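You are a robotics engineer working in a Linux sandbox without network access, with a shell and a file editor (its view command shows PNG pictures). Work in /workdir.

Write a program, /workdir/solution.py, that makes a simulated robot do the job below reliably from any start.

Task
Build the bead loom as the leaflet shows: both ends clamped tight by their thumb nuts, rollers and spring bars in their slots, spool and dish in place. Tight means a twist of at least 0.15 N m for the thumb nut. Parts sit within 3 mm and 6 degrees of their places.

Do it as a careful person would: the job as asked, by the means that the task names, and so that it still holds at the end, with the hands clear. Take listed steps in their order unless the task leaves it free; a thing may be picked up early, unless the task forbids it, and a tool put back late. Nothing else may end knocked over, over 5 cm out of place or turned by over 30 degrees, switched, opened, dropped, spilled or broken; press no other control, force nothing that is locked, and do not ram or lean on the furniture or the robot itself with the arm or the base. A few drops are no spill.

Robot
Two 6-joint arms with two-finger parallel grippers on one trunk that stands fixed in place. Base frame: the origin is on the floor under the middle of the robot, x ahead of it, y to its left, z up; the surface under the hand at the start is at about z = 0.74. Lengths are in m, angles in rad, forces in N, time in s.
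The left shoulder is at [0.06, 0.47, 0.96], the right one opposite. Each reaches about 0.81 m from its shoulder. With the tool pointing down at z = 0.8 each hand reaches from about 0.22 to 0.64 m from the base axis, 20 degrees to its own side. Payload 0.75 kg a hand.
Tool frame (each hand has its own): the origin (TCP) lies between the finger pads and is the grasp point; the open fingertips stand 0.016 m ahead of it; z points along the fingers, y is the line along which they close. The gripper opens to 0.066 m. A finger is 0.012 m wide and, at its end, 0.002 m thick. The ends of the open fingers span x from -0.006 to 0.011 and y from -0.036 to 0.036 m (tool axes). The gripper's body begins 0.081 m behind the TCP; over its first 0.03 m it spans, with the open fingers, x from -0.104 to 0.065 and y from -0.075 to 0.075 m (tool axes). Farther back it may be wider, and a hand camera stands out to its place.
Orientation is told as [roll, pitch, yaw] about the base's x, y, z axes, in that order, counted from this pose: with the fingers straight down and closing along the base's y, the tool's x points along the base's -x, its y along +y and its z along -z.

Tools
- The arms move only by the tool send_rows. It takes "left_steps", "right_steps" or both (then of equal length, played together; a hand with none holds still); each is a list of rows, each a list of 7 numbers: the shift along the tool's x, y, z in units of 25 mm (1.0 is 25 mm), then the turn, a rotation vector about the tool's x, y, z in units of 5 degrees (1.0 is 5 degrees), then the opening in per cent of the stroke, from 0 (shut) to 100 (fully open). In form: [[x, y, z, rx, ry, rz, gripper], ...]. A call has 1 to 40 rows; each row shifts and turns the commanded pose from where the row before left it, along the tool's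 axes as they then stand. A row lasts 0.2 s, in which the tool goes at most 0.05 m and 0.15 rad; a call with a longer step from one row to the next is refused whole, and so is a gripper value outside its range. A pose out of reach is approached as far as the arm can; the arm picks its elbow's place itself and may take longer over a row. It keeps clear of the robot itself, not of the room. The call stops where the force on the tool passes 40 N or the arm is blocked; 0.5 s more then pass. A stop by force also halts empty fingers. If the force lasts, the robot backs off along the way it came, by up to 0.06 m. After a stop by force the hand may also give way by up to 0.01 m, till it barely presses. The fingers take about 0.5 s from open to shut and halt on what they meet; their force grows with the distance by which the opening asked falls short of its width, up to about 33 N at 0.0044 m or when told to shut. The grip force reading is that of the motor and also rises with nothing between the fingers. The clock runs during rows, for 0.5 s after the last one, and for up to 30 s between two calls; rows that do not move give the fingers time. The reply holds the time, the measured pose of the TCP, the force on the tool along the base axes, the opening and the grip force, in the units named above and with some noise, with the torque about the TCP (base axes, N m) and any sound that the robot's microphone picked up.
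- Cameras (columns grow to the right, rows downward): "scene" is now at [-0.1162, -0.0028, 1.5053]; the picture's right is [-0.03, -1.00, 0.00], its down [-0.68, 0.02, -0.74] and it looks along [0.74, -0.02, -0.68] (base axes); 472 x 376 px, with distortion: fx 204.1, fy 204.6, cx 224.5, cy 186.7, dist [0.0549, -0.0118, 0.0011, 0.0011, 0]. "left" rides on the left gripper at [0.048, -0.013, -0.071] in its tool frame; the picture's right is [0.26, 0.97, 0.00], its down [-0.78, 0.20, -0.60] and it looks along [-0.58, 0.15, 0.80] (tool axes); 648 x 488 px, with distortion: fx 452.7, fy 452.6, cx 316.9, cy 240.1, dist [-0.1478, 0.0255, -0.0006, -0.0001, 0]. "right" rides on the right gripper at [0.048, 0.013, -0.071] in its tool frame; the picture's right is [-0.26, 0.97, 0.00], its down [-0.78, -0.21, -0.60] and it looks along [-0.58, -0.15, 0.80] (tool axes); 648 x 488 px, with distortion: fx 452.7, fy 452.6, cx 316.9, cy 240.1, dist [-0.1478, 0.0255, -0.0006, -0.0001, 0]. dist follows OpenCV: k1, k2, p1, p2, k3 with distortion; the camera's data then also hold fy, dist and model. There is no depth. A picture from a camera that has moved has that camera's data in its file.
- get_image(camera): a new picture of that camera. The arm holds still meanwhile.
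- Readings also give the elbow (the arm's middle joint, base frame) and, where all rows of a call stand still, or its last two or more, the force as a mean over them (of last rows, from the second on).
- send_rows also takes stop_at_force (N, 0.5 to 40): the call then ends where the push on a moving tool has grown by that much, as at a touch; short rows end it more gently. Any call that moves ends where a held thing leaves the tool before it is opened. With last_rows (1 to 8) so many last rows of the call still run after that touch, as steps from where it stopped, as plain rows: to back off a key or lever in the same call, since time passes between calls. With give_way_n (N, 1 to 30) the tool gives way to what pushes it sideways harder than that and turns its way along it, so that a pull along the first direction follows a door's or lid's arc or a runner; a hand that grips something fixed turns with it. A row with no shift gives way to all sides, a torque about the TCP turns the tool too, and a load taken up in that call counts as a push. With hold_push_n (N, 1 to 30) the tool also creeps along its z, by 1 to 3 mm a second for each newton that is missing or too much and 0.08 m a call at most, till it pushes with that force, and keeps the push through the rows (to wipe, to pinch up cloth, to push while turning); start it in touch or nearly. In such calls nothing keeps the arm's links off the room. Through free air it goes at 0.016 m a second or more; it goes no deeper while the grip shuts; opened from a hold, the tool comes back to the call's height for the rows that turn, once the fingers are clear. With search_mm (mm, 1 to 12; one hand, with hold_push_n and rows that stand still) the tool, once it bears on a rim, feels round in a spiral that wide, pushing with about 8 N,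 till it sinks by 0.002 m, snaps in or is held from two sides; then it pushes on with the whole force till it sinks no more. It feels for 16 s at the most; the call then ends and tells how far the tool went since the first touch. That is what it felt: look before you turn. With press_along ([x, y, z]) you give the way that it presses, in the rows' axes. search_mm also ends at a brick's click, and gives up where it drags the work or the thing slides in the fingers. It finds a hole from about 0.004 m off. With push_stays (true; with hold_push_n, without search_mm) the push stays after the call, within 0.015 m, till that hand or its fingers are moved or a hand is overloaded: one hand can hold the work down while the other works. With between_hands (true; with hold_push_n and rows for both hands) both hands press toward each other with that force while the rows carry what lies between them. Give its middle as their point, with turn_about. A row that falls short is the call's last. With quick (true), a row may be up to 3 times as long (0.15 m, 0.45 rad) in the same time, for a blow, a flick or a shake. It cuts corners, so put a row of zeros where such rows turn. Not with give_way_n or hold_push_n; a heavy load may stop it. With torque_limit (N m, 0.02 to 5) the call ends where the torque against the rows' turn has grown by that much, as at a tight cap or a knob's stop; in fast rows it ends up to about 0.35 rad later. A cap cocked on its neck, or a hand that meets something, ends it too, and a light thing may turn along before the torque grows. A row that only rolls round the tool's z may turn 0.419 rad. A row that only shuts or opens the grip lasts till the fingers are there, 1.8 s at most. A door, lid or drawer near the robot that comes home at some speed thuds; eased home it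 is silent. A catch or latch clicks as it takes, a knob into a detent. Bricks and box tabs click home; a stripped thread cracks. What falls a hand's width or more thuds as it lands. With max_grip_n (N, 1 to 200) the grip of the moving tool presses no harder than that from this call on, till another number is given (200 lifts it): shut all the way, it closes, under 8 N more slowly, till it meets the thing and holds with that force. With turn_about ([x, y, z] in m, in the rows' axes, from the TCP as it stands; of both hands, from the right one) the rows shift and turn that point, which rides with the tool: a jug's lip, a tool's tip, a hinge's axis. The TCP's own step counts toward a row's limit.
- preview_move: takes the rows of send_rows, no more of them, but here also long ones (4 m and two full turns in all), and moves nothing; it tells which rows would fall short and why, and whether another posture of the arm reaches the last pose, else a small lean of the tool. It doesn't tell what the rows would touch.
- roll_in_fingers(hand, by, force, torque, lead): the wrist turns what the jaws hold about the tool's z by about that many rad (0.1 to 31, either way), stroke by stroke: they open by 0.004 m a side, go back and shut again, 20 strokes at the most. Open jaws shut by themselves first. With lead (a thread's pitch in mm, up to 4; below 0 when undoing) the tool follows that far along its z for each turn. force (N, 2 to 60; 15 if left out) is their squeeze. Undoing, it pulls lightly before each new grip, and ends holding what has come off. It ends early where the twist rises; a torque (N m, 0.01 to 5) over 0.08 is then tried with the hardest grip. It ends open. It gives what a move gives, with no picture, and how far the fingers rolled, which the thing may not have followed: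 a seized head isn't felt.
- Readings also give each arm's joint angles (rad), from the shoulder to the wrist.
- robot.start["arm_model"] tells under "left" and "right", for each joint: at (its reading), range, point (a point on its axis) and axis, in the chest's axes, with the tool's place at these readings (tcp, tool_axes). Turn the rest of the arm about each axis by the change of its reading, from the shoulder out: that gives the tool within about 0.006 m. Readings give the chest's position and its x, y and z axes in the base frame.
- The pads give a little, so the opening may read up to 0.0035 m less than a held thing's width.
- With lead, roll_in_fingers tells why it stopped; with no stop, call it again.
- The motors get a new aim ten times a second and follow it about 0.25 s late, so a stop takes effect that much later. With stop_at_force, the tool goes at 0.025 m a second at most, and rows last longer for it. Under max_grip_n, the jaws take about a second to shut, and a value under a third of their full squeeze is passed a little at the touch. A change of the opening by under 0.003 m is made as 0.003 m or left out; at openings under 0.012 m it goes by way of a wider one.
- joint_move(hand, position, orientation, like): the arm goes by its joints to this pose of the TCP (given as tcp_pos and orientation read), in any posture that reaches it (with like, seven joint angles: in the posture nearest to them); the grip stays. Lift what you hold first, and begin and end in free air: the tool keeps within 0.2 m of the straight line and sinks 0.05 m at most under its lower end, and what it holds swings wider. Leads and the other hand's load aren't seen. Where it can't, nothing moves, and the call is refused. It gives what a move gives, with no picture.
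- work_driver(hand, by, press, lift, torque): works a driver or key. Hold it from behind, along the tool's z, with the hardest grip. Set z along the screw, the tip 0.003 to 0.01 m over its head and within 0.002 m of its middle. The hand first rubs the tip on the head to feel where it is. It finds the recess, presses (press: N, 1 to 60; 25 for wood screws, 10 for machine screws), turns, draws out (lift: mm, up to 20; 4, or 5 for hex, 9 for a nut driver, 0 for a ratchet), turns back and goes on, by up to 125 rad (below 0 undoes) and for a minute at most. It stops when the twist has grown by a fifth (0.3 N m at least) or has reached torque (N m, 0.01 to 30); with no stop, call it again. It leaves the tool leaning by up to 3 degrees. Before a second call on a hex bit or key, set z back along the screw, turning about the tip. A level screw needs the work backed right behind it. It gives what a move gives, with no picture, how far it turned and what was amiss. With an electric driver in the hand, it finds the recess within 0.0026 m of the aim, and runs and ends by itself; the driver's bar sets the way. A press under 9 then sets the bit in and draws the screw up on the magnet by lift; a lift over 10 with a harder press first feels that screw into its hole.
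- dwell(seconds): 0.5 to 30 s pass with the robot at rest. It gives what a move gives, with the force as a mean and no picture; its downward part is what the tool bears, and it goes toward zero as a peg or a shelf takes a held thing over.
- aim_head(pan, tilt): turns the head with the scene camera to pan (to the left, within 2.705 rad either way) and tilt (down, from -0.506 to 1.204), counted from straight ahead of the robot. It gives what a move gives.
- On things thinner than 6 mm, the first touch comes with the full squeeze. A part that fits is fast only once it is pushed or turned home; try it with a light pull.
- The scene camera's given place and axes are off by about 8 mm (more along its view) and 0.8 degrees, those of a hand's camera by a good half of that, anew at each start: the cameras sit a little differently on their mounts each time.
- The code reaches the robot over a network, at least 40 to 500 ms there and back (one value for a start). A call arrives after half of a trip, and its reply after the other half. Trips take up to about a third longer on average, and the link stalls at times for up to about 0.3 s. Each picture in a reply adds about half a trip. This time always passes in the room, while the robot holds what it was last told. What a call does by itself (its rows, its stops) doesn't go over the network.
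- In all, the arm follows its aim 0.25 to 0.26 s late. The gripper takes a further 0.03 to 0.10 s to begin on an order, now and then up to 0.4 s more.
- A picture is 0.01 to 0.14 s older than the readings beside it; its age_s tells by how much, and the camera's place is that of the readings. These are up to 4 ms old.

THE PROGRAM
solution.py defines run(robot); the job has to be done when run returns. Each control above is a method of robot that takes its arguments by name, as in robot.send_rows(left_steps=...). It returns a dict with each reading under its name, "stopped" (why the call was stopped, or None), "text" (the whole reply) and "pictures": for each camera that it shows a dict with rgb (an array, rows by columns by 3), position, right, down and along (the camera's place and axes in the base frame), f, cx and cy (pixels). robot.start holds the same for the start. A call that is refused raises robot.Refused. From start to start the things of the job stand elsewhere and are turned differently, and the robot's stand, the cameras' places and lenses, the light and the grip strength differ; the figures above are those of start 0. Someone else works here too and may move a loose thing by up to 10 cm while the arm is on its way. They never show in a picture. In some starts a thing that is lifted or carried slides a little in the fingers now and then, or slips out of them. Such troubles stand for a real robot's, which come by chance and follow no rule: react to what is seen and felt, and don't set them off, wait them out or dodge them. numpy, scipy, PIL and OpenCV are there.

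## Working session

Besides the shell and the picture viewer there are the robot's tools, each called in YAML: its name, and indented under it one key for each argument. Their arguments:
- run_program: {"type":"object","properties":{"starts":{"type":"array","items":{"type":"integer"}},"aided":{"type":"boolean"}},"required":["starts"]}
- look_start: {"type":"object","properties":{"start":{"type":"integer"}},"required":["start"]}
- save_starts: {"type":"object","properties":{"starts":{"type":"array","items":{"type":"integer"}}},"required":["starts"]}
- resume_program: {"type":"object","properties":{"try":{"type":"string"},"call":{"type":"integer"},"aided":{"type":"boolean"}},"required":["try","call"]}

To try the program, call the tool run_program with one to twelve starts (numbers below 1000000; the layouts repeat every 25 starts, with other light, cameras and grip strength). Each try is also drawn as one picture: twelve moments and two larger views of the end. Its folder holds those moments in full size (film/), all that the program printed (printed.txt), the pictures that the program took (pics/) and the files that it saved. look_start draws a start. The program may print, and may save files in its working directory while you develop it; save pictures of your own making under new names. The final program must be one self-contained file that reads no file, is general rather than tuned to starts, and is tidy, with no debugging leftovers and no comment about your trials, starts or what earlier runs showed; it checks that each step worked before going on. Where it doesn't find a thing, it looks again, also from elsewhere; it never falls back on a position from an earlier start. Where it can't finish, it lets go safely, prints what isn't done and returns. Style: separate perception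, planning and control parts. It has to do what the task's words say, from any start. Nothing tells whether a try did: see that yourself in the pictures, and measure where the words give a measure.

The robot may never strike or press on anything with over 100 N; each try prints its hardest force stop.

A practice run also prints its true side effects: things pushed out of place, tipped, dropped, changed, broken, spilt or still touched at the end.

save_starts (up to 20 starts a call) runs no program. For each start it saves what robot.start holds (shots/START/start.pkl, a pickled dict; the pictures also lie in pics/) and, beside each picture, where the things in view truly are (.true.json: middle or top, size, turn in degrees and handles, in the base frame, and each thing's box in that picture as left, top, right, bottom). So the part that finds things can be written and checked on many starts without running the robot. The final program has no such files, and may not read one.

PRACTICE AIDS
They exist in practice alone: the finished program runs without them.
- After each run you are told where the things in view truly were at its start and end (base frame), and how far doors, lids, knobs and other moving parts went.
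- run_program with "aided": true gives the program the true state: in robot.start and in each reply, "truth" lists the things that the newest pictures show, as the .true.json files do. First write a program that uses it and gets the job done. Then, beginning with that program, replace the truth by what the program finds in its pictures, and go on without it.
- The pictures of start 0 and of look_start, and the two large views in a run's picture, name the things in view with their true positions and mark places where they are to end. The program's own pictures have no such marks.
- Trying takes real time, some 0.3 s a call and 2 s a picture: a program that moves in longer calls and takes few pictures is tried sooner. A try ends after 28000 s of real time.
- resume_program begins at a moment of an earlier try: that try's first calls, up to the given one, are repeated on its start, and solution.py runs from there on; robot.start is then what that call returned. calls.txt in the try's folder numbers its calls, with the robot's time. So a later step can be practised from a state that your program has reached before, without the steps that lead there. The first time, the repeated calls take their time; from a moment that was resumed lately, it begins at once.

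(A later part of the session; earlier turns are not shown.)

```bash
cd /workdir; cat src/3_perception.py
```

```text
# ---------------------------------------------------------------------------------------------
# Perception: pictures, model fitting and the calibration of the arms
# ---------------------------------------------------------------------------------------------

# Warmth and greenness of each paint as against the table, and their spreads.
PAINTS = {"table": (0.0, 0.0, 0.11, 0.06), "walnut": (0.88, -0.015, 0.3, 0.05),
          "beech": (0.85, 0.045, 0.33, 0.055), "card": (0.6, 0.015, 0.2, 0.06),
          "brass": (1.25, 0.32, 0.6, 0.19), "yarn": (0.72, -1.0, 0.45, 0.75),
          "china": (0.31, 0.005, 0.18, 0.05), "teal": (-0.58, 0.36, 0.42, 0.2),
          "steel": (0.25, -0.005, 0.17, 0.07)}
MARGIN = np.array([30, 22])


class View:
    """An undistorted picture of a hand camera."""

    def __init__(self, picture):
        height, width = picture["rgb"].shape[:2]
        self.focal = picture["f"]
        self.size = np.array([width, height]) + 2 * MARGIN
        self.centre = np.array([picture["cx"], picture["cy"]]) + MARGIN
        lens = np.array([[picture["f"], 0, picture["cx"]], [0, picture["fy"], picture["cy"]], [0, 0, 1]])
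        ideal = np.array([[self.focal, 0, self.centre[0]], [0, self.focal, self.centre[1]], [0, 0, 1]])
        columns, rows = cv2.initUndistortRectifyMap(lens, np.array(picture["dist"], float), None, ideal,
                                                    tuple(map(int, self.size)), cv2.CV_32FC1)
        rgb = cv2.remap(picture["rgb"], columns, rows, cv2.INTER_CUBIC, borderMode=cv2.BORDER_REPLICATE)
        self.image = cv2.GaussianBlur(rgb.astype(np.float32), (0, 0), 0.6)
        inside = (columns > 2) & (columns < width - 3) & (rows > 2) & (rows < height - 3)
        self.covered = np.pad(inside[3:-3, 3:-3], 3)
        self.clear = self.covered
        red, green, blue = np.moveaxis(np.log(cv2.GaussianBlur(self.image, (0, 0), 0.9) + 2), 2, 0)
        self.warmth, self.greenness = red - blue, green - (red + blue) / 2
        left, _, right = np.linalg.svd(np.array([picture["right"], picture["down"], picture["along"]]).T)
        self.told = self.camera = pose(left @ right, picture["position"])
        self.hand = self.joints = self.tool = self.gripper = None
        self.tint, self.maps = (0.0, 0.0), {}

    def place(self, calibration, gripper):
        """Works out where the camera truly was, and masks the fingers."""
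        self.tool, self.gripper = calibration.tool(self.joints), gripper
        self.camera = self.tool @ calibration.mount
        self.clear = self.covered & ~self.silhouette(gripper, self.tool, 4)

    def silhouette(self, shape, frame, grown):
        mask = np.zeros(self.covered.shape, np.uint8)
        for corners in shape.corners:
            points = carry(inverse(self.camera) @ frame, corners)
            if points[:, 2].min() < 4 * MM:
                points = np.linspace(points[:, None], points[None], 12).reshape(-1, 3)
                points = points[points[:, 2] > 4 * MM]
            if len(points) > 2:
                pixels = self.focal * points[:, :2] / points[:, 2:] + self.centre
                cv2.fillConvexPoly(mask, cv2.convexHull(pixels.astype(np.int32)), 1)
        return cv2.dilate(mask, np.ones((2 * grown + 1,) * 2, np.uint8)) > 0

    def table_tint(self):
        """The table's colour in this camera: bluer than the grey fingers."""
        light = self.image.mean(2)
        grey = np.median(self.warmth[self.covered & (light < np.percentile(light, 15))])
        table = self.clear & (light > 70) & (np.abs(self.warmth - grey + 0.23) < 0.12)
        if table.mean() < 0.03:
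            return grey - 0.21, 0.02
        return np.median(self.warmth[table]), np.median(self.greenness[table])

    def paint(self, name):
        """How well each pixel matches a paint, from 0 to 1."""
        if name not in self.maps:
            warm, green, warm_spread, green_spread = PAINTS[name]
            off = (((self.warmth - self.tint[0] - warm) / warm_spread) ** 2
                   + ((self.greenness - self.tint[1] - green) / green_spread) ** 2)
            self.maps[name] = (1 / (1 + off ** 3)).astype(np.float32)
        return self.maps[name]

    def pixels(self, points):
        seen = carry(inverse(self.camera), points)
        return self.focal * seen[..., :2] / np.maximum(seen[..., 2:], 1e-4) + self.centre

    def ground(self, pixels, height):
        """Where the lines of sight through these pixels meet a level plane."""
        flat = (np.asarray(pixels, float) - self.centre) / self.focal
        rays = np.concatenate([flat, np.ones(flat.shape[:-1] + (1,))], -1) @ self.camera[:3, :3].T
        return self.camera[:3, 3] + rays * (height - self.camera[2, 3]) / np.minimum(rays[..., 2:], -1e-3)

    def look_up(self, layer, pixels):
        index = np.clip(np.round(pixels), 0, self.size - 1).astype(int)
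        return layer[index[..., 1], index[..., 0]]

    def find_edges(self, pixels, normals, reach, paint):
        """For each pixel the offset along its normal of the likeliest edge, and its strength."""
        steps = np.arange(-reach - 3, reach + 3.01, 0.5)

        def profile(layer, sideways):
            grid = (pixels + sideways * normals[:, ::-1] * [1, -1])[:, None] + steps[:, None] * normals[:, None]
            return cv2.remap(layer, grid.astype(np.float32), None, cv2.INTER_LINEAR,
                             borderMode=cv2.BORDER_REPLICATE)

        colours = sum(profile(self.image, sideways) for sideways in (-1.5, 0, 1.5)) / 3
        change = colours[:, 2:] - colours[:, :-2]
        light = change.mean(2, keepdims=True)
        strength = cv2.GaussianBlur(np.sqrt((light ** 2).sum(2) + 2 * ((change - light) ** 2).sum(2)), (5, 1), 1)
        before, here, after = strength[:, 2:-4], strength[:, 3:-3], strength[:, 4:-2]
        painted = profile(paint, 0)
        sides = painted[:, :-8], painted[:, 8:]
        liking = 0.4 + 0.3 * np.maximum(*sides) + 0.6 * np.abs(sides[0] - sides[1])
        steps = steps[4:-4]
        merit = ((here >= before) & (here > after)) * np.sqrt(here) * liking * np.exp(-(steps / reach) ** 2)
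        best = np.arange(len(pixels)), merit.argmax(1)
        curve = np.minimum(before[best] - 2 * here[best] + after[best], -1e-6)
        found = merit[best] > 0
        return found * (steps[best[1]] + 0.25 * (before[best] - after[best]) / curve), found * here[best]


class Guess:
    """An expected pose with its spread: three shifts and three turns along the given axes."""

    def __init__(self, frame, shifts, turns, axes=None):
        self.frame = frame
        self.spread = np.r_[np.broadcast_to(shifts, 3), np.broadcast_to(turns, 3)]
        self.axes = np.kron(np.eye(2), np.eye(3) if axes is None else axes)
        self.information, self.fitted = self.axes @ np.diag(self.spread ** -2) @ self.axes.T, 0

    def narrow(self, match):
        """Takes in a fit, allowing for the error in its camera's place."""
        self.frame, self.information, self.fitted = match.frame, self.information + match.information / 16, self.fitted + 1


def resting(frame, sideways, yaw, slack=1.0):
    """A guess for a thing that rests on something level."""
    return Guess(frame, (sideways, sideways, 0.5 * MM * slack), (0.25 * DEG * slack, 0.25 * DEG * slack, yaw))


class Match:
    """A fitted pose: the share of edges that agree, of paint that agrees, and of the thing in sight."""

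    def __init__(self, frame, edges=0.0, paint=0.0, sight=0.0, information=None):
        self.frame, self.edges, self.paint, self.sight, self.information = frame, edges, paint, sight, information
        self.merit = edges * min(1.0, 0.2 + 1.3 * paint) * min(1.0, sight / 0.5) ** 0.25


def edge_weight(count):
    """Each edge point is good to 0.3 px, but many of them are worth no more than forty."""
    return 11 * 40 / max(40, count)


class Fitter:
    """Fits one shape in one view. Blockers are (shape, pose) pairs that may stand in front of it."""

    def __init__(self, view, shape, blockers=(), held=False):
        self.view, self.shape = view, shape
        self.blockers = list(blockers) + [(view.gripper, view.tool)] * held
        self.mask = view.covered if held else view.clear
        paints = set(shape.skin_paints) & set(PAINTS)
        self.paint = np.max([view.paint(name) for name in paints] or [np.ones_like(view.warmth)], 0)
        self.chance = np.random.default_rng(0)

    def in_sight(self, points):
        free = self.view.look_up(self.mask, self.view.pixels(points))
        eye = self.view.camera[:3, 3]
        for shape, frame in self.blockers:
            middle, rays = carry(frame, shape.middle) - eye, unit(points - eye)
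            near = free & (np.linalg.norm(np.cross(rays, middle), axis=1) < shape.radius)
            if near.any():
                back = inverse(frame)
                free[near] = ~shape.hides(carry(back, points[near]), carry(back, eye))
        return free

    def outline(self, frame):
        """The edge points in sight, their pixels and normals, and their share of all that face the camera."""
        points, along = self.shape.contour(carry(inverse(frame), self.view.camera[:3, 3]))
        free = self.in_sight(carry(frame, points))
        points, along = points[free], along[free]
        pixels = self.view.pixels(carry(frame, points))
        normals = unit(self.view.pixels(carry(frame, points + 1e-4 * along)) - pixels)[:, ::-1] * [-1, 1]
        return points, pixels, normals, free.mean()

    def slopes(self, points, normals, pivot):
        """How the points' pixels move along the normals as the thing shifts and turns about a pivot."""
        seen = carry(inverse(self.view.camera), points)
        slope = np.c_[normals, -(normals * seen[:, :2]).sum(1) / seen[:, 2]] * self.view.focal / seen[:, 2:]
        slope = slope @ self.view.camera[:3, :3].T
        return np.c_[slope, np.cross(points - pivot, slope)]

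    def doubt(self, frame, point):
        """How far off a fit in this view may leave the thing near a point."""
        points, _, normals, _ = self.outline(frame)
        slopes = self.slopes(carry(frame, points), normals, point)
        information = slopes.T @ slopes * edge_weight(len(points)) / 16
        variances = np.diag(np.linalg.inv(information + resting(frame, 5 * MM, 3 * DEG, 2).information))
        return np.sqrt(variances @ [1, 1, 0.3, 0, 0, 0.04 ** 2])

    def refine(self, frame, guess, reaches):
        """Robust Gauss-Newton on the edges, searched within a shrinking reach in pixels."""
        for reach in reaches:
            points, pixels, normals, sight = self.outline(frame)
            if len(points) < 15:
                return Match(frame)
            offsets, strength = self.view.find_edges(pixels, normals, reach, self.paint)
            targets, trust = pixels + offsets[:, None] * normals, np.clip((strength - 2) / 5, 0, 1)
            for _ in range(4):
                errors = ((targets - self.view.pixels(carry(frame, points))) * normals).sum(1)
                weights = trust / (1 + (errors / (0.3 * reach)) ** 2) ** 2 * edge_weight(len(points))
                slopes = self.slopes(carry(frame, points), normals, frame[:3, 3])
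                information = slopes.T @ (slopes * weights[:, None])
                pull = slopes.T @ (weights * errors) + guess.information @ offset(frame, guess.frame)
                frame = nudge(frame, np.linalg.solve(information + guess.information, pull))
        return Match(frame, np.mean(trust * (np.abs(errors) < 1.2)), self.painted(frame), sight, information)

    def painted(self, frame):
        """The share of the visible skin that has its own paint."""
        skin, paints = carry(frame, self.shape.skin), self.shape.skin_paints
        free = self.in_sight(skin) & ~self.shape.hides(self.shape.skin, carry(inverse(frame), self.view.camera[:3, 3]))
        shares = [self.view.look_up(self.view.paint(name), self.view.pixels(skin[free & (paints == name)]))
                  for name in set(paints) & set(PAINTS)]
        return float(np.concatenate(shares).mean()) if shares and free.any() else 1.0

    def rough(self, guess, count):
        """The few distinct poses that cover most of the paint, from samples that close in on them."""
        view, skin = self.view, self.shape.skin[:200]
        evidence = cv2.GaussianBlur((1.3 * self.paint - 0.7 * view.paint("table") - 0.3) * view.clear, (0, 0), 1.5)
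        eye = view.camera[:3, 3]

        def cover(moves):
            turns = (Rotation.from_rotvec(moves[:, 3:]).as_matrix() @ guess.frame[:3, :3]).swapaxes(1, 2)
            points = skin @ turns + (guess.frame[:3, 3] + moves[:, :3])[:, None]
            rays = points - eye
            areas = np.abs((self.shape.skin_normals[:200] @ turns * rays).sum(2)) / (rays ** 2).sum(2) ** 1.5
            return points, areas

        whole = cover(np.zeros((1, 6)))[1].sum()
        steps = self.chance.normal(size=(800, 6))
        scales = np.minimum(1, np.r_[[self.shape.radius] * 3, [1] * 3] / guess.spread)
        for scale in (0.5, 0.35, 0.25, 0.15, 0.1, 0.06, 0):
            moves = (steps * guess.spread) @ guess.axes.T
            points, areas = cover(moves)
            merit = (view.look_up(evidence, view.pixels(points)) * areas).sum(1) / whole - 0.01 * (steps ** 2).sum(1)
            best = []
            while len(best) < count and merit.max() > -np.inf:
                best.append(merit.argmax())
                apart = np.linalg.norm(points[:, :20] - points[best[-1], :20], axis=2).mean(1)
                merit[apart < 0.2 * self.shape.radius] = -np.inf
            kept = np.repeat(steps[best], 80, 0)
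            noise = self.chance.normal(size=kept.shape) * self.chance.uniform(0.2, 1.2, (len(kept), 1))
            steps = np.vstack([steps[best], kept + scale * scales * noise])
        return [nudge(guess.frame, moves[index]) for index in best]

    def match(self, guess, tries=4, enough=0.7):
        """The best fit near a guess."""
        span = guess.spread[:3].max() + guess.spread[3:].max() * self.shape.radius * 0.3
        size = self.view.focal / np.linalg.norm(guess.frame[:3, 3] - self.view.camera[:3, 3])
        widest = size * min(1.5 * span, 0.2 * self.shape.radius)
        reaches = [reach for reach in (24, 18, 13, 9) if reach < widest] + [6, 4, 3, 2, 2]
        best = self.refine(guess.frame, guess, reaches)
        if best.merit < enough and tries:
            for frame in self.rough(guess, tries):
                best = max(best, self.refine(frame, guess, reaches), key=lambda match: match.merit)
        for _ in range(2 * tries):
            if not 0.1 < best.merit < enough:
                break
            most = np.r_[[0.04 * self.shape.radius + MM] * 3, [3 * DEG] * 3]
            jolt = guess.axes @ (np.minimum(guess.spread, most) * self.chance.normal(size=6))
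            again = self.refine(nudge(best.frame, jolt), guess, reaches[-7:])
            best = max(best, again, key=lambda match: match.merit)
        return best
< truncated lines 266-311 >
...hand, self.joints, self.key, self.height = view.hand, view.joints, key, height
        self.frame, self.seen = match.frame, inverse(view.camera) @ match.frame
        lever = np.eye(6)
        lever[:3, 3:] = np.cross(np.eye(3), match.frame[:3, 3] - view.camera[:3, 3]).T
        wobble = lever @ np.diag(np.square([0.2 * MM] * 3 + [0.07 * DEG] * 3)) @ lever.T
        self.weight = np.linalg.cholesky(np.linalg.inv(np.linalg.inv(match.information) + wobble)).T


def calibrate(calibrations, sightings):
    """Adjusts the calibrations till the sightings agree; returns the sightings' misfits."""
    keys = {sighting.key: sighting.frame for sighting in sightings}
    count = len(Calibration.SPREAD)

    def misfits(values):
        for index, hand in enumerate(HANDS):
            calibrations[hand].assume(values[count * index:][:count].copy())
        places = dict(zip(keys, values[2 * count:].reshape(-1, 3) * [MM, MM, DEG]))
        errors = [values[:2 * count]]
        for sighting in sightings:
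            arm, (x, y, yaw) = calibrations[sighting.hand], places[sighting.key]
            error = sighting.weight @ offset(level(x, y, sighting.height, yaw),
                                             arm.tool(sighting.joints) @ arm.mount @ sighting.seen)
            errors.append(error / (1 + error @ error / 40) ** 0.35)
        return np.concatenate(errors)

    start = [calibrations[hand].scaled for hand in HANDS]
    start += [np.r_[frame[:2, 3] / MM, yaw_of(frame) / DEG] for frame in keys.values()]
    solution = least_squares(misfits, np.concatenate(start), method="lm")
    return np.linalg.norm(misfits(solution.x)[2 * count:].reshape(-1, 6), axis=1)


def blobs(view, mask, height, least_area):
    """The middles, on a level plane, of the patches of a mask that cover at least that area."""
    mask = cv2.morphologyEx(mask.astype(np.uint8), cv2.MORPH_OPEN, np.ones((3, 3), np.uint8))
    _, labels, stats, _ = cv2.connectedComponentsWithStats(mask)
    found = []
    for label in np.flatnonzero(stats[1:, cv2.CC_STAT_AREA] > 40) + 1:
        places = view.ground(np.argwhere(labels == label)[:, ::-1], height)
        ranges = np.linalg.norm(places - view.camera[:3, 3], axis=1)
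        near = (ranges < 0.6) & (np.abs(places[:, 1]) < 0.62) & (places[:, 0] > 0.12)
        places, areas = places[near], (ranges[near] / view.focal) ** 2
        if areas.sum() > least_area:
            found.append((areas.sum(), np.average(places, 0, areas)))
    return [middle for _, middle in sorted(found, key=lambda blob: -blob[0])]


class Clutter:
    """A map of the table: where it was seen bare, and where something unknown stands on it."""

    CELL, ORIGIN, CELLS = 0.01, np.array([0.1, -0.7]), (100, 140)

    def __init__(self):
        grid = np.indices(self.CELLS).transpose(1, 2, 0) * self.CELL + self.ORIGIN
        self.points = np.dstack([grid, np.full(self.CELLS, TABLE)])
        self.bare, self.covered = np.zeros(self.CELLS, bool), np.zeros(self.CELLS, bool)
        self.distances = 0.66 - grid[..., 0]

    def learn(self, views, things):
        for view in views:
            unexplained = view.clear.copy()
            for thing in things:
                unexplained &= ~view.silhouette(thing.shape, thing.frame, 8)
            pixels = view.pixels(self.points)
            seen = view.look_up(unexplained, pixels)
            table = view.look_up(cv2.blur(view.paint("table"), (5, 5)), pixels)
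            self.bare |= seen & (table > 0.5)
            self.covered |= seen & (table < 0.1)
        unknown = cv2.morphologyEx((self.covered & ~self.bare).astype(np.uint8), cv2.MORPH_OPEN, np.ones((3, 3), np.uint8))
        unknown[self.points[..., 0] < 0.3] = 0
        outside, inside = (cv2.distanceTransform(mask, cv2.DIST_L2, 5) for mask in (1 - unknown, unknown))
        self.distances = np.minimum(outside - inside - 0.5, 30) * self.CELL

    def gap(self, points):
        """The distance from unknown things, which are taken to lean away like the leaflet."""
        index = np.clip(np.round((points[..., :2] - self.ORIGIN) / self.CELL), 0, np.subtract(self.CELLS, 1))
        return self.distances[index[..., 0].astype(int), index[..., 1].astype(int)] + 0.3 * (points[..., 2] - TABLE)


# The paint that shows each kind up, how high it lies, and the least area worth a fit.
SIGNS = {"board": ("walnut", 0.02, 8e-3), "rack": ("teal", 0.016, 1.5e-4), "end": ("beech", 0.02, 1.5e-3),
         "nut": ("brass", 0.01, 1.5e-4), "spool": ("yarn", 0.017, 1e-4), "dish": ("china", 0.014, 5e-4),
         "roller": ("teal", 0.009, 2e-4), "bar": ("steel", 0.006, 1e-4)}
# The least merit of a fit that counts.
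GOOD = {"board": 0.6, "loom": 0.45, "rack": 0.42, "end": 0.5, "nut": 0.5, "spool": 0.5, "dish": 0.5,
        "roller": 0.45, "bar": 0.45}
# The ways in which each kind can lie on the table.
RESTS = {"roller": [shift(0, 0, 9 * MM)], "bar": [shift(0, 0, 5.8 * MM)]}


class World:
    """What is known of the things, and how pictures update it."""

    def __init__(self):
        self.things, self.lost, self.seats, self.clutter = [], [], [], Clutter()

    def all(self, kind):
        return [thing for thing in self.things if thing.kind == kind]

    @property
    def board(self):
        return self.all("board")[0]

    def loose(self, kind):
        return [thing for thing in self.all(kind) if not thing.seat]

    def seated(self, kind):
        return [thing for thing in self.all(kind) if thing.seat]

    def open_seats(self, kind):
        hosts, taken = self.all("board") + self.seated("end"), [thing.seat for thing in self.things]
        return [seat for seat in self.seats if seat.kind == kind and seat.host in hosts and seat not in taken]

    def lose(self, thing):
        thing.seat, thing.moves = None, thing.moves + 1
        self.lost.append([thing] + self.riders(thing))
        self.things = [other for other in self.things if other not in self.lost[-1]]

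    def add(self, kind, frame, height=TABLE):
        for group in self.lost:
            if group[0].kind == kind:
                self.lost.remove(group)
                self.things += group
                self.move(group[0], frame)
                group[0].height = height
                return group[0]
        thing = Thing(kind, frame, height)
        self.things.append(thing)
        if kind in ("board", "end"):
            self.seats += seats_on(thing)
        return thing

    def riders(self, host):
        """The things that sit on this one, directly or not."""
        direct = [thing for thing in self.things if thing.seat and thing.seat.host is host]
        return direct + [rider for thing in direct for rider in self.riders(thing)]

    def move(self, thing, frame):
        """Moves a thing, and with it all that it is assembled with."""
        change = pose(turn(offset(thing.frame, frame)[3:]), frame[:3, 3]) @ shift(*-thing.frame[:3, 3])
        while thing.seat:
            thing = thing.seat.host
        for moved in [thing] + self.riders(thing):
            moved.frame = change @ moved.frame

    def missing(self, kind):
        return PARTS.get(kind, 1) - len(self.all(kind))

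    def mounted(self, host):
        return [end for end in sum(self.lost, self.things) if end.kind == "end" and end.seat and end.seat.host is host]

    def fitter(self, view, kind, thing=None, held=False):
        """Fits a thing past all the others; the board is fitted as one piece with its mounted ends."""
        ends = self.mounted(thing)
        shape = draw_loom(tuple(sorted(int(end.seat.local[0, 3] < 0) for end in ends))) if ends else SHAPES[kind]
        others = [(other.shape, other.frame) for other in self.things if other is not thing and other not in ends]
        return Fitter(view, shape, others, held)

    def good(self, kind, thing):
        return GOOD["loom" if self.mounted(thing) else kind]

    def track(self, view, thing, sideways=2 * MM, yaw=2 * DEG, slack=1.5):
        """Refits a resting thing near its last pose; True if it is seen there."""
        guess = resting(raised(levelled(thing), thing.height - thing.frame[2, 3]), sideways, yaw, slack)
        good = self.good(thing.kind, thing)
        match = self.fitter(view, thing.kind, thing).match(guess, enough=good + 0.15)
        if match.merit < good:
            return False
        self.move(thing, match.frame)
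        return True

    def track_held(self, view, thing, slack=1.0):
        """Refits a thing between the fingers; True if it is seen there."""
        guess = Guess(thing.frame, slack * np.array([1.5, 0.5, 1.5]) * MM, slack * np.array([1, 2.5, 1]) * DEG,
                      view.tool[:3, :3])
        match = self.fitter(view, thing.kind, thing, held=True).match(guess, enough=GOOD[thing.kind])
        if match.merit < GOOD[thing.kind] - 0.1:
            return False
        thing.frame = match.frame
        return True

    def fit_seat(self, view, seat, thing=None):
        """The pose of a part that is seen within 3 mm and 6 degrees of its seat, or else None."""
        rest = raised(seat.frame, 0 if thing and thing.tight else seat.floor / 2)
        guess = Guess(rest, (MM, MM, 4 * MM), (2 * DEG, 2 * DEG, 2 * DEG))
        match = self.fitter(view, seat.kind, thing).match(guess, tries=2, enough=GOOD[seat.kind] + 0.1)
        error = offset(rest, match.frame)
        near = np.linalg.norm(error[:3]) < 3 * MM + rest[2, 3] - seat.frame[2, 3] and np.linalg.norm(error[3:]) < 6 * DEG
        return match.frame if near and match.merit > GOOD[seat.kind] else None

    def find_astray(self, views, thing):
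        """Fits a part that lies askew near its seat, in one view after the other; True if it is seen."""
        rise = thing.seat.entry / 2
        guess = Guess(raised(thing.frame, rise), (8 * MM, 8 * MM, rise), 10 * DEG)
        fitters = [self.fitter(view, thing.kind, thing) for view in views]
        matches = [(fitter.match(guess, tries=6, enough=0.8), fitter) for fitter in fitters]
        matches = sorted((pair for pair in matches if pair[0].merit > GOOD[thing.kind]), key=lambda pair: -pair[0].merit)
        for first, fitter in matches[:1] + matches:
            match = fitter.refine(guess.frame if guess.fitted else first.frame, guess, (9, 6, 4, 3, 2))
            if match.merit > GOOD[thing.kind]:
                guess.narrow(match)
        if guess.fitted > 1:
            thing.seat, thing.frame, thing.height = None, guess.frame, guess.frame[2, 3]
        return not thing.seat

    def follow_nut(self, view, nut):
        """Shifts the loom to where one of its nuts is seen; gives the length of the shift."""
        guess = Guess(raised(nut.frame, nut.seat.floor / 2), (3 * MM, 3 * MM, 2 * MM), 0.5 * DEG)
        match = self.fitter(view, "nut", nut, held=True).match(guess, enough=GOOD["nut"])
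        step = offset(nut.frame, match.frame)[:2] * (match.merit > GOOD["nut"] - 0.1)
        self.move(nut, shift(*step, 0) @ nut.frame)
        return np.linalg.norm(step)

    def discover(self, view, kind, slack=1.5):
        """Looks all over a view for things of a kind that lie on the table and aren't known yet."""
        paint, height, area = SIGNS[kind]
        mask = (view.paint(paint) > 0.5) & view.clear
        for thing in self.things:
            mask &= ~view.silhouette(thing.shape, thing.frame, 5)
        sought = next((group[0] for group in self.lost if group[0].kind == kind), None)
        shape, fitter, matches = SHAPES[kind], self.fitter(view, kind, sought), []
        yaw = 0.01 if kind in ("nut", "spool", "dish") else np.pi
        middles = [middle for middle in blobs(view, mask, TABLE + height, area) if on_table(view, shape, middle)]
        for middle, rest in itertools.product(middles[:5], RESTS.get(kind, [np.eye(4)])):
            frame = level(*(middle - carry(rest, shape.middle))[:2], TABLE) @ rest
            guess = resting(frame, min(0.4 * shape.radius, 0.04), yaw, slack)
            matches.append((fitter.match(guess, tries=3 if yaw < 1 else 6, enough=0.8), frame[2, 3]))
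            if kind in ("board", "end"):
                about = resting(matches[-1][0].frame @ spin(np.pi * Z), 5 * MM, 3 * DEG, slack)
                matches.append((fitter.match(about, tries=0), frame[2, 3]))
        for match, height in sorted(matches, key=lambda entry: -entry[0].merit):
            apart = all(distance(match.frame, other.frame) > shape.radius for other in self.all(kind))
            apart &= all(board.shape.gap(carry(inverse(board.frame), match.frame[:3, 3])) > MM for board in self.all("board"))
            if self.missing(kind) and apart and match.merit > self.good(kind, sought) and match.sight > 0.6:
                self.add(kind, match.frame, height)

    def read_rack(self, view):
        """Finds the rods that lie in the rack's slots."""
        for rack, x in itertools.product(self.all("rack"), RACK_SLOTS):
            for kind, height in (("roller", 16 * MM), ("bar", 15 * MM)):
                frame = rack.frame @ level(x * MM, 0, height, np.pi / 2)
                taken = any(distance(frame, rod.frame) < 0.015 for rod in self.things if rod.kind in RODS)
                if self.missing(kind) and not taken:
                    match = self.fitter(view, kind).match(resting(frame, 1.5 * MM, 1.5 * DEG), tries=2, enough=0.6)
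                    if match.merit > GOOD[kind] and match.paint > 0.3 and match.sight > 0.6:
                        self.add(kind, match.frame, TABLE + height)

    def read_seats(self, view, kind):
        """Finds missing parts that sit in their seats after all."""
        for seat in self.open_seats(kind):
            if self.missing(kind):
                self.track(view, seat.host)
                if self.fit_seat(view, seat) is not None:
                    self.put(self.add(kind, seat.frame), seat)

    def put(self, thing, seat):
        thing.frame, thing.height, thing.tight = seat.frame, seat.frame[2, 3], False
        thing.seat = seat if seat.host else None


def levelled(thing):
    """The pose of a resting thing, or of a seat, without the slight tilt that a fit leaves."""
    rotation = thing.frame[:3, :3]
    if thing.kind in RODS:
        slope = -np.arcsin(rotation[2, 0])
        return level(*thing.frame[:3, 3], yaw_of(thing.frame)) @ spin(slope * (abs(slope) > 4 * DEG) * Y)
    upmost = np.abs(rotation[2]).argmax()
    error = np.cross(rotation[:, upmost] * np.sign(rotation[2, upmost]), Z)
    return pose(turn(error) @ rotation, thing.frame[:3, 3]) if np.linalg.norm(error) < 4 * DEG else thing.frame


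def on_table(view, shape, middle):
    """Whether bare table shows around a thing, as it doesn't around a drawing in the leaflet."""
    angles = np.arange(36) * 10 * DEG
    ring = middle * [1, 1, 0] + TABLE * Z
    pixels = view.pixels(ring + 1.2 * shape.radius * np.c_[np.cos(angles), np.sin(angles), 0 * angles])
    clear = view.look_up(view.clear, pixels)
    return clear.sum() > 5 and view.look_up(view.paint("table"), pixels[clear]).mean() > 0.2
```

```bash
cd /workdir; sed -n 262,315p src/3_perception.py; cat src/4_planning.py
```

```text
            jolt = guess.axes @ (np.minimum(guess.spread, most) * self.chance.normal(size=6))
            again = self.refine(nudge(best.frame, jolt), guess, reaches[-7:])
            best = max(best, again, key=lambda match: match.merit)
        return best


def find_mount(view, told):
    """The camera's place on the gripper, from the outline of the open fingers; None if unclear."""
    view.camera = told
    fitter, guess = Fitter(view, fingers(FULL_OPENING)), Guess(np.eye(4), 6 * MM, 0.4 * DEG)
    for _ in range(30):
        match = fitter.refine(shift(*fitter.chance.normal(0, 4 * MM, 3)), guess, (30, 20, 12, 8, 5, 3, 2))
        if match.edges > 0.9:
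            return inverse(match.frame) @ told
    return None


class Calibration:
    """Where one arm's tool and camera truly are, given what its motors read."""

    # Joint offsets, shift and tilt of the shoulder, shift and turn of the camera.
    SPREAD = np.r_[[1.1 * DEG] * 3, [3 * DEG] * 3, [4 * MM] * 3, [0.15 * DEG] * 2, [0.3 * MM] * 3, [0.2 * DEG] * 3]

    def __init__(self, hand, mount):
        self.kinematics = Kinematics(hand)
        self.first_mount = mount
        self.assume(np.zeros(len(self.SPREAD)))

    def assume(self, scaled):
        self.scaled, values = scaled, scaled * self.SPREAD
        self.offsets, shoulder = values[:6], shift(*self.kinematics.shoulder)
        self.base = nudge(shoulder, np.r_[values[6:11], 0]) @ inverse(shoulder)
        self.mount = nudge(self.first_mount, values[11:])

    def remount(self, mount):
        self.first_mount = mount
        self.assume(self.scaled)

    def tool(self, joints):
        return self.base @ self.kinematics.forward(joints + self.offsets)

    def joints(self, tools):
        return self.kinematics.solve(inverse(self.base) @ tools) - self.offsets


class Sighting:
    """A free fit of a thing that lay level at a known height; equal keys mean it lay unmoved."""

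    def __init__(self, view, match, key, height):
        self.hand, self.joints, self.key, self.height = view.hand, view.joints, key, height
        self.frame, self.seen = match.frame, inverse(view.camera) @ match.frame
        lever = np.eye(6)
        lever[:3, 3:] = np.cross(np.eye(3), match.frame[:3, 3] - view.camera[:3, 3]).T
        wobble = lever @ np.diag(np.square([0.2 * MM] * 3 + [0.07 * DEG] * 3)) @ lever.T


# ---------------------------------------------------------------------------------------------
# Planning: grips, free paths, viewpoints and the next move
# ---------------------------------------------------------------------------------------------

LOWEST = np.array([-2.4, -1.0, 0.38, -2.4, 0.25, -2.85])
HIGHEST = np.array([2.4, 1.405, 2.7, 2.4, 2.12, 2.85])
EASE = np.array([0.3, 0.12, 0.35, 1.2, 0.25, 0.4])
UPRIGHT_REACH = 0.56
SWING = 0.41
PADS = np.array([3.2 * MM, 0, 0])
PLATFORM = (0.18, 0.85)


class Setback(Exception):
    """A step didn't work out."""


def strain(joints):
    """0 for an easy posture, more toward the joints' limits, endless beyond them."""
    room = np.minimum(joints - LOWEST, HIGHEST - joints)
    cost = (np.maximum(0, 1 - room / EASE) ** 2).sum(-1) + 0.1 * joints[..., 3] ** 2 + 0.01 * joints[..., 5] ** 2
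    return np.where(room.min(-1) < 0, np.inf, cost)


class Grip:
    """The tool's pose on a part: the pads meet the point, depth behind their tips, leaning about
    the line along which they close. Risk is the cost of a grip so far from the part's hole
    that it would swivel in the fingers if it missed its pin."""

    def __init__(self, point, depth, lean=0, yaw=0, sideways=3.4, cost=0.0, risk=0.0):
        self.local = (shift(*np.multiply(point, MM)) @ spin(yaw * DEG * Z) @ spin(-lean * DEG * Y)
                      @ pose(TOOL_DOWN) @ shift(-sideways * MM, 0, (depth - 16) * MM))
        self.cost, self.risk = cost + (lean / 45) ** 2 + 0.3 * (lean < 0), risk


LEANS = (-45, -30, -15, 0, 10, 20, 28, 35, 40, 45, 50, 55)
ROD_GRIPS = [Grip((along, 0, 0), 5, lean, cost=abs(along) / 20)
             for along, lean in ((0, 0), (3, 8), (-3, -8), (6, 15), (-6, -15), (9, 22), (11, 28))]
END_STANCES = list(itertools.product((-15, 0, 12, 24, 35), (0, 180)))
GRIPS = {"end": [Grip((-33, 0, 6.5), 3.5, *stance) for stance in END_STANCES]
         + [Grip((12, 0, 30), 5, *stance, risk=6) for stance in END_STANCES],
         "nut": [Grip((0, 0, 10.5), 3, lean, sideways=3.4 if lean else 2) for lean in LEANS],
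         "spool": [Grip((0, 0, 21), 4, lean) for lean in LEANS],
         "dish": [Grip((0, 0, 15), 3.5, lean) for lean in LEANS],
         "roller": ROD_GRIPS, "bar": ROD_GRIPS}
WIDTHS = {"end": 0.0577, "nut": 0.0257, "spool": 0.027, "dish": 0.0498, "roller": 0.016, "bar": 0.0108}

# The poses in which each kind looks the same.
TURNS = [spin(angle * DEG * Z) for angle in range(0, 360, 10)]
ROLLS = [spin(angle * DEG * X) @ spin(yaw * Z) for angle in range(-36, 37, 9) for yaw in (0, np.pi)]
ALIKE = {"end": np.eye(4)[None], "nut": np.array(TURNS), "dish": np.array(TURNS), "spool": np.array(TURNS),
         "roller": np.array(ROLLS), "bar": np.array(ROLLS)}


def opening_for(kind):
    """How far the fingers are open on their way to and from a part."""
    return min(FULL_OPENING, WIDTHS[kind] + (9 if kind in RODS else 12) * MM)


def hand_bodies(tool, width):
    return [(fingers(width), tool), (HOUSING, tool)]


def separation(first, first_frame, second, second_frame, enough):
    """A lower bound on the distance between two shapes, exact only where it is under enough."""
    between = inverse(first_frame) @ second_frame
    apart = np.linalg.norm(carry(between, second.middle) - first.middle) - first.radius - second.radius
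    if apart > enough:
        return apart
    return min(first.gap(carry(between, second.probes)).min(), second.gap(carry(inverse(between), first.probes)).min())


def clearance(world, bodies, ignored=(), enough=0.025, table=True):
    """How far the bodies, as (shape, pose) pairs, stay from everything else."""
    gaps = [enough]
    for shape, frame in bodies:
        points = carry(frame, shape.hull)
        gaps += [world.clutter.gap(points).min(), (points[:, ::2] - PLATFORM).max(1).min()]
        gaps += [points[:, 2].min() - TABLE] * table
        gaps += [separation(thing.shape, thing.frame, shape, frame, enough)
                 for thing in world.things if thing not in ignored]
    return min(gaps)


def crowding(gap):
    return 1.5 * max(0, 1 - gap / (10 * MM)) ** 2 if gap > MM else np.inf


def cheapest(costs, surcharge, most=40):
    """The least total and its index, where the surcharge is only worked out for promising entries."""
    best = np.inf, None
    for index in np.argsort(costs)[:most]:
        if costs[index] >= best[0]:
            break
        best = min(best, (costs[index] + surcharge(index), index), key=lambda entry: entry[0])
    return best


def plan_stance(world, arm, thing, frame, local, rise=0.035):
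    """The cost of holding a thing at a frame with the tool at local, and the best look-alike frame."""
    frames = frame @ ALIKE[thing.kind]
    tools = frames @ local
    above = arm.calibration.joints(raised(tools, rise))
    costs = strain(arm.calibration.joints(tools)) + 3 * tools[:, 2, 1] ** 2 + np.where(above[:, 2] < 0.2, np.inf, 0)

    def surcharge(index):
        bodies = hand_bodies(tools[index], opening_for(thing.kind))
        if separation(thing.shape, frames[index], *bodies[1], MM) < MM:
            return np.inf
        return crowding(clearance(world, bodies, [thing]))

    cost, index = cheapest(costs, surcharge)
    return cost, None if index is None else frames[index]


class Move:
    """One arm takes a thing with a grip and puts it on a seat."""

    def __init__(self, cost=np.inf, arm=None, thing=None, grip=None, seat=None):
        self.cost, self.arm, self.thing, self.grip, self.seat = cost, arm, thing, grip, seat


def best_of(moves):
    return min(moves, key=lambda move: move.cost, default=Move())


def grips_at(world, arm, thing, frame):
    """The cost of each grip with which the arm can hold a thing at a frame."""
    costs = {grip: plan_stance(world, arm, thing, frame, grip.local)[0] for grip in GRIPS[thing.kind]}
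    return {grip: cost for grip, cost in costs.items() if cost < np.inf}


def link(arm, thing, seat, takes, puts):
    reach = max(0, np.linalg.norm(seat.frame[:2, 3] - arm.kinematics.shoulder[:2]) - 0.35)
    return best_of(Move(takes[grip] + puts[grip] + grip.cost + grip.risk * bool(seat.host) + reach, arm, thing, grip, seat)
                   for grip in takes if grip in puts)


def table_spots(world, thing, first, second, spacing=0.02, count=10):
    """Free places on the table within the reach of two arms, the likeliest first."""
    places = np.mgrid[0.22:0.68:0.015, -0.42:0.42:0.015].reshape(2, -1).T
    spans = [np.linalg.norm(places - arm.kinematics.shoulder[:2], axis=1) for arm in (first, second)]
    costs = 12 * np.maximum(0, spans[0] - 0.55) + 40 * np.maximum(0, spans[1] - 0.55)
    costs += np.linalg.norm(places - world.board.frame[:2, 3], axis=1)
    points = np.c_[places, np.full(len(places), TABLE + 5 * MM)]
    rooms = [other.shape.gap(carry(inverse(other.frame), points)) for other in world.things if other is not thing]
    room = np.min(rooms + [world.clutter.gap(points), places[:, 0] - PLATFORM[0]], 0) - WIDTHS[thing.kind] / 2
    costs += np.where(room < 0.012, np.inf, 25 * np.maximum(0, 0.045 - room))
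    for _ in range(count):
        place = places[costs.argmin()]
        if costs.min() == np.inf:
            break
        costs[np.linalg.norm(places - place, axis=1) < spacing] = np.inf
        for yaw in {"end": range(0, 360, 30), "roller": range(0, 180, 45), "bar": range(0, 180, 45)}.get(thing.kind, [0]):
            frame = level(*place, TABLE, yaw * DEG) @ RESTS.get(thing.kind, [np.eye(4)])[0]
            if clearance(world, [(thing.shape, frame)], [thing], table=False) > 0.012:
                yield Seat(thing.kind, None, frame, 8 * MM)


def plan_spot(world, arm):
    """Where the arm best puts down what it holds."""
    spots = list(table_spots(world, arm.held, arm, arm))
    if not spots:
        raise Setback(f"no free place for the {arm.held.kind}")
    return min(spots, key=lambda spot: plan_stance(world, arm, arm.held, spot.frame, inverse(arm.hold))[0])


def plan_move(world, arms, things, seats):
    """The best way to get one of the things toward one of the seats: straight there, or else to
    a spot on the table where it can be taken anew."""
    takes = {(arm, thing): grips_at(world, arm, thing, levelled(thing)) for arm in arms for thing in things}
    puts = {(arm, seat): grips_at(world, arm, things[0], seat.frame) for arm in arms for seat in seats}
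    best = best_of(link(arm, thing, seat, takes[arm, thing], puts[arm, seat])
                   for arm in arms for thing in things for seat in seats)
    detour = 2.5
    for (spacing, bearable), (first, thing), second in itertools.product(((0.02, 4), (0.06, 8)), takes, arms):
        if best.cost < bearable or not takes[first, thing] or not any(puts[second, seat] for seat in seats):
            continue
        for spot in table_spots(world, thing, first, second, spacing):
            move = link(first, thing, spot, takes[first, thing], grips_at(world, first, thing, spot.frame))
            if move.cost + detour < best.cost:
                again = grips_at(world, second, thing, spot.frame)
                move.cost += detour + best_of(link(second, thing, seat, again, puts[second, seat]) for seat in seats).cost
                move.cost += 2 - 80 * clearance(world, [(thing.shape, spot.frame)], [thing], table=False)
                best = best_of([best, move])
    return best


def plan_tightening(arms, nut):
    """The arm that turns a nut best, and its tool's pose on the nut's seat. The fingers stand
    across the loom, and swing to either side short of the end's posts."""
    options = [(arm, Grip((0, 0, 10.5), 4.5, yaw=yaw, sideways=PADS[0] / MM).local) for arm in arms for yaw in (0, 180)]
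    swings = np.array([spin(angle * Z) for angle in (-SWING, SWING)])
    costs = [strain(arm.calibration.joints(nut.seat.frame @ local @ swings)).max() for arm, local in options]
    return options[np.argmin(costs)] if min(costs) < np.inf else None


def between(start, end, share):
    return nudge(start, share * offset(start, end))


def plan_slide(world, arms, worth):
    """Where to slide the board, held by a mounted end, so that the arm beside the rack reaches all
    its seats from above and the other reaches its middle. Gives the arm that slides, the end, its
    grip and the board's new pose, or None if no slide gains as much as it has to be worth."""
    board, riders = world.board, [world.board] + world.riders(world.board)
    rack = (world.all("rack") + [board])[0].frame[:2, 3]
    near, far = sorted((arm.kinematics.shoulder[:2] for arm in arms), key=lambda place: np.linalg.norm(place - rack))
    steps = np.mgrid[-0.18:0.181:0.015, -0.24:0.241:0.015, -60:61:7.5].reshape(3, -1).T * [1, 1, DEG]
    middles, yaws = board.frame[:2, 3] + steps[:, :2], yaw_of(board.frame) + steps[:, 2]
    seats = middles[:, None] + np.array([-0.125, 0.125])[:, None] * np.c_[np.cos(yaws), np.sin(yaws)][:, None]
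    costs = 40 * np.maximum(0, np.linalg.norm(seats - near, axis=2) - UPRIGHT_REACH).sum(1)
    costs += 8 * np.maximum(0, np.linalg.norm(middles - far, axis=1) - 0.66)
    travel = np.linalg.norm(steps * [1, 1, 0.1], axis=1)
    present = costs[travel.argmin()]
    if present < worth or not world.seated("end"):
        return None
    loom = [(rider.shape, inverse(board.frame) @ rider.frame) for rider in riders]
    least = min(0.02, clearance(world, [(shape, board.frame @ local) for shape, local in loom], riders, table=False))
    takes = {(arm, end, grip): cost + grip.cost for arm in arms for end in world.seated("end")
             for grip, cost in grips_at(world, arm, end, end.frame).items()}

    def stations(index):
        goal = level(*middles[index], board.frame[2, 3], yaws[index])
        return np.array([between(board.frame, goal, share) for share in (1, 0.75, 0.5, 0.25)])

    def grip_costs(frames):
        return {(arm, end, grip): cost + strain(arm.calibration.joints(frames @ end.seat.local @ grip.local)).max()
                for (arm, end, grip), cost in takes.items()}

    def surcharge(index):
        frames, gaps = stations(index), []
        cost = 0.2 * min(grip_costs(frames).values(), default=np.inf)
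        for frame in frames[:4 * (cost < np.inf)]:
            gaps.append(clearance(world, [(shape, frame @ local) for shape, local in loom], riders, 0.04, False))
            if gaps[-1] < least - MM:
                return np.inf
        return cost + 15 * (0.04 - max(gaps[:1], default=0))

    cost, index = cheapest(costs + 2 * travel, surcharge, 2500)
    if cost > present - worth / 2:
        return None
    grips = grip_costs(stations(index))
    return *min(grips, key=grips.get), stations(index)[0]


def plan_path(world, arm, goal):
    """Postures from the arm's own to the goal, over an arch that is just high enough."""
    def gap(joints):
        tool = arm.calibration.tool(joints)
        bodies = hand_bodies(tool, arm.width) + ([(arm.held.shape, tool @ arm.hold)] if arm.held else [])
        return clearance(world, bodies, [arm.held])

    start, best = arm.joints, (-np.inf, None)
    count = int(np.abs(goal - start) @ [30, 30, 20, 10, 10, 5]) + 3
    line = np.linspace(start, goal, count)
    ends = gap(start), gap(goal)
    for lift in (0, 0.04, 0.08, 0.13, 0.2, 0.3, 0.45):
        ceiling = max(start[1], goal[1]) - lift
        arch = line.copy()
        arch[:, 1] = np.minimum(line[:, 1], ceiling) if lift < 0.1 else line[:, 1] - lift
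        arch[:, 4] = np.clip(line[:, 4] + (line[:, 1] - arch[:, 1]) * np.cos(line[:, 3]), LOWEST[4], HIGHEST[4])
        needs = np.minimum(0.022, np.minimum(*(end + 0.01 * np.arange(count)[::way] for end, way in zip(ends, (1, -1)))))
        spare = min(gap(joints) - need for joints, need in zip(arch, needs))
        if spare > best[0] + MM:
            best = spare, [arch, line[-1:]] if lift else [line]
        if spare > -MM:
            break
    return best[1]


# A line of sight, in the camera's axes, that passes clear of the fingers.
SIGHT = unit(np.array([0.03, -0.22, 1.0]))


def aimed(arm, rotation, point, span):
    """The tool's pose with this orientation from which its camera has a point in clear sight."""
    return pose(rotation, point - rotation @ carry(arm.calibration.mount, span * SIGHT))


def plan_view(world, arm, point, span, rotation=None, used=()):
    """A posture from which to look at a point: near a given orientation of the tool, or else
    unlike the postures used before. None if there is none."""
    rotations = [turn(yaw * DEG * Z) @ turn(-lean * DEG * Y) @ turn(roll * DEG * X) @ TOOL_DOWN
                 for yaw in range(0, 360, 20) for lean in (-30, -15, 0, 15, 30) for roll in (-20, 0, 20)]
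    if rotation is not None:
        rotations += [rotation @ turn(lean * DEG * Y) for lean in range(-12, 13, 3)]
    tools = np.array([aimed(arm, each, point, span) for each in rotations])
    joints = arm.calibration.joints(tools)
    costs = strain(joints)
    if rotation is None:
        steepness = -(tools[:, :3, :3] @ arm.calibration.mount[:3, :3] @ SIGHT)[:, 2]
        costs += 4 * (1 - steepness) ** 2 + 0.1 * np.linalg.norm(joints - arm.joints, axis=1)
        costs += sum(2 * np.exp(-np.linalg.norm((joints - each) * [2, 2, 2, 2, 2, 0.7], axis=1) ** 2) for each in used)
    else:
        costs = 0.1 * costs + np.linalg.norm(tools[:, :3, :3] - rotation, axis=(1, 2))
    _, index = cheapest(costs, lambda index: 2 * crowding(clearance(world, hand_bodies(tools[index], FULL_OPENING)) / 2.5))
    return None if index is None else joints[index]


def plan_peek(world, arm, seat, tool):
    """A posture near the tool's pose, and turned alike, from which the seat's host shows well past
    the thing in the hand. None if there is none."""
    view = copy.copy(arm.view)
    view.place(arm.calibration, fingers(arm.width))
    fitter = world.fitter(view, seat.host.kind, seat.host)
    fitter.blockers = [(shape, frame) for shape, frame in fitter.blockers if frame is not arm.held.frame]
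    fitter.mask = view.clear & ~view.silhouette(arm.held.shape, view.tool @ arm.hold, 12)
    steps = np.mgrid[-0.125:0.13:0.025, -0.125:0.13:0.025, 0:0.11:0.05].reshape(3, -1).T
    tools = np.array([shift(*step) @ tool for step in steps])
    joints = arm.calibration.joints(tools)

    def surcharge(index):
        view.camera = tools[index] @ arm.calibration.mount
        bodies = hand_bodies(tools[index], arm.width) + [(arm.held.shape, tools[index] @ arm.hold)]
        if clearance(world, bodies, [arm.held]) < 0.015:
            return np.inf
        return fitter.doubt(seat.host.frame, seat.frame[:3, 3]) / MM

    _, index = cheapest(2.5 * np.linalg.norm(steps, axis=1) + 0.1 * strain(joints), surcharge, len(steps))
    return None if index is None else joints[index]
```

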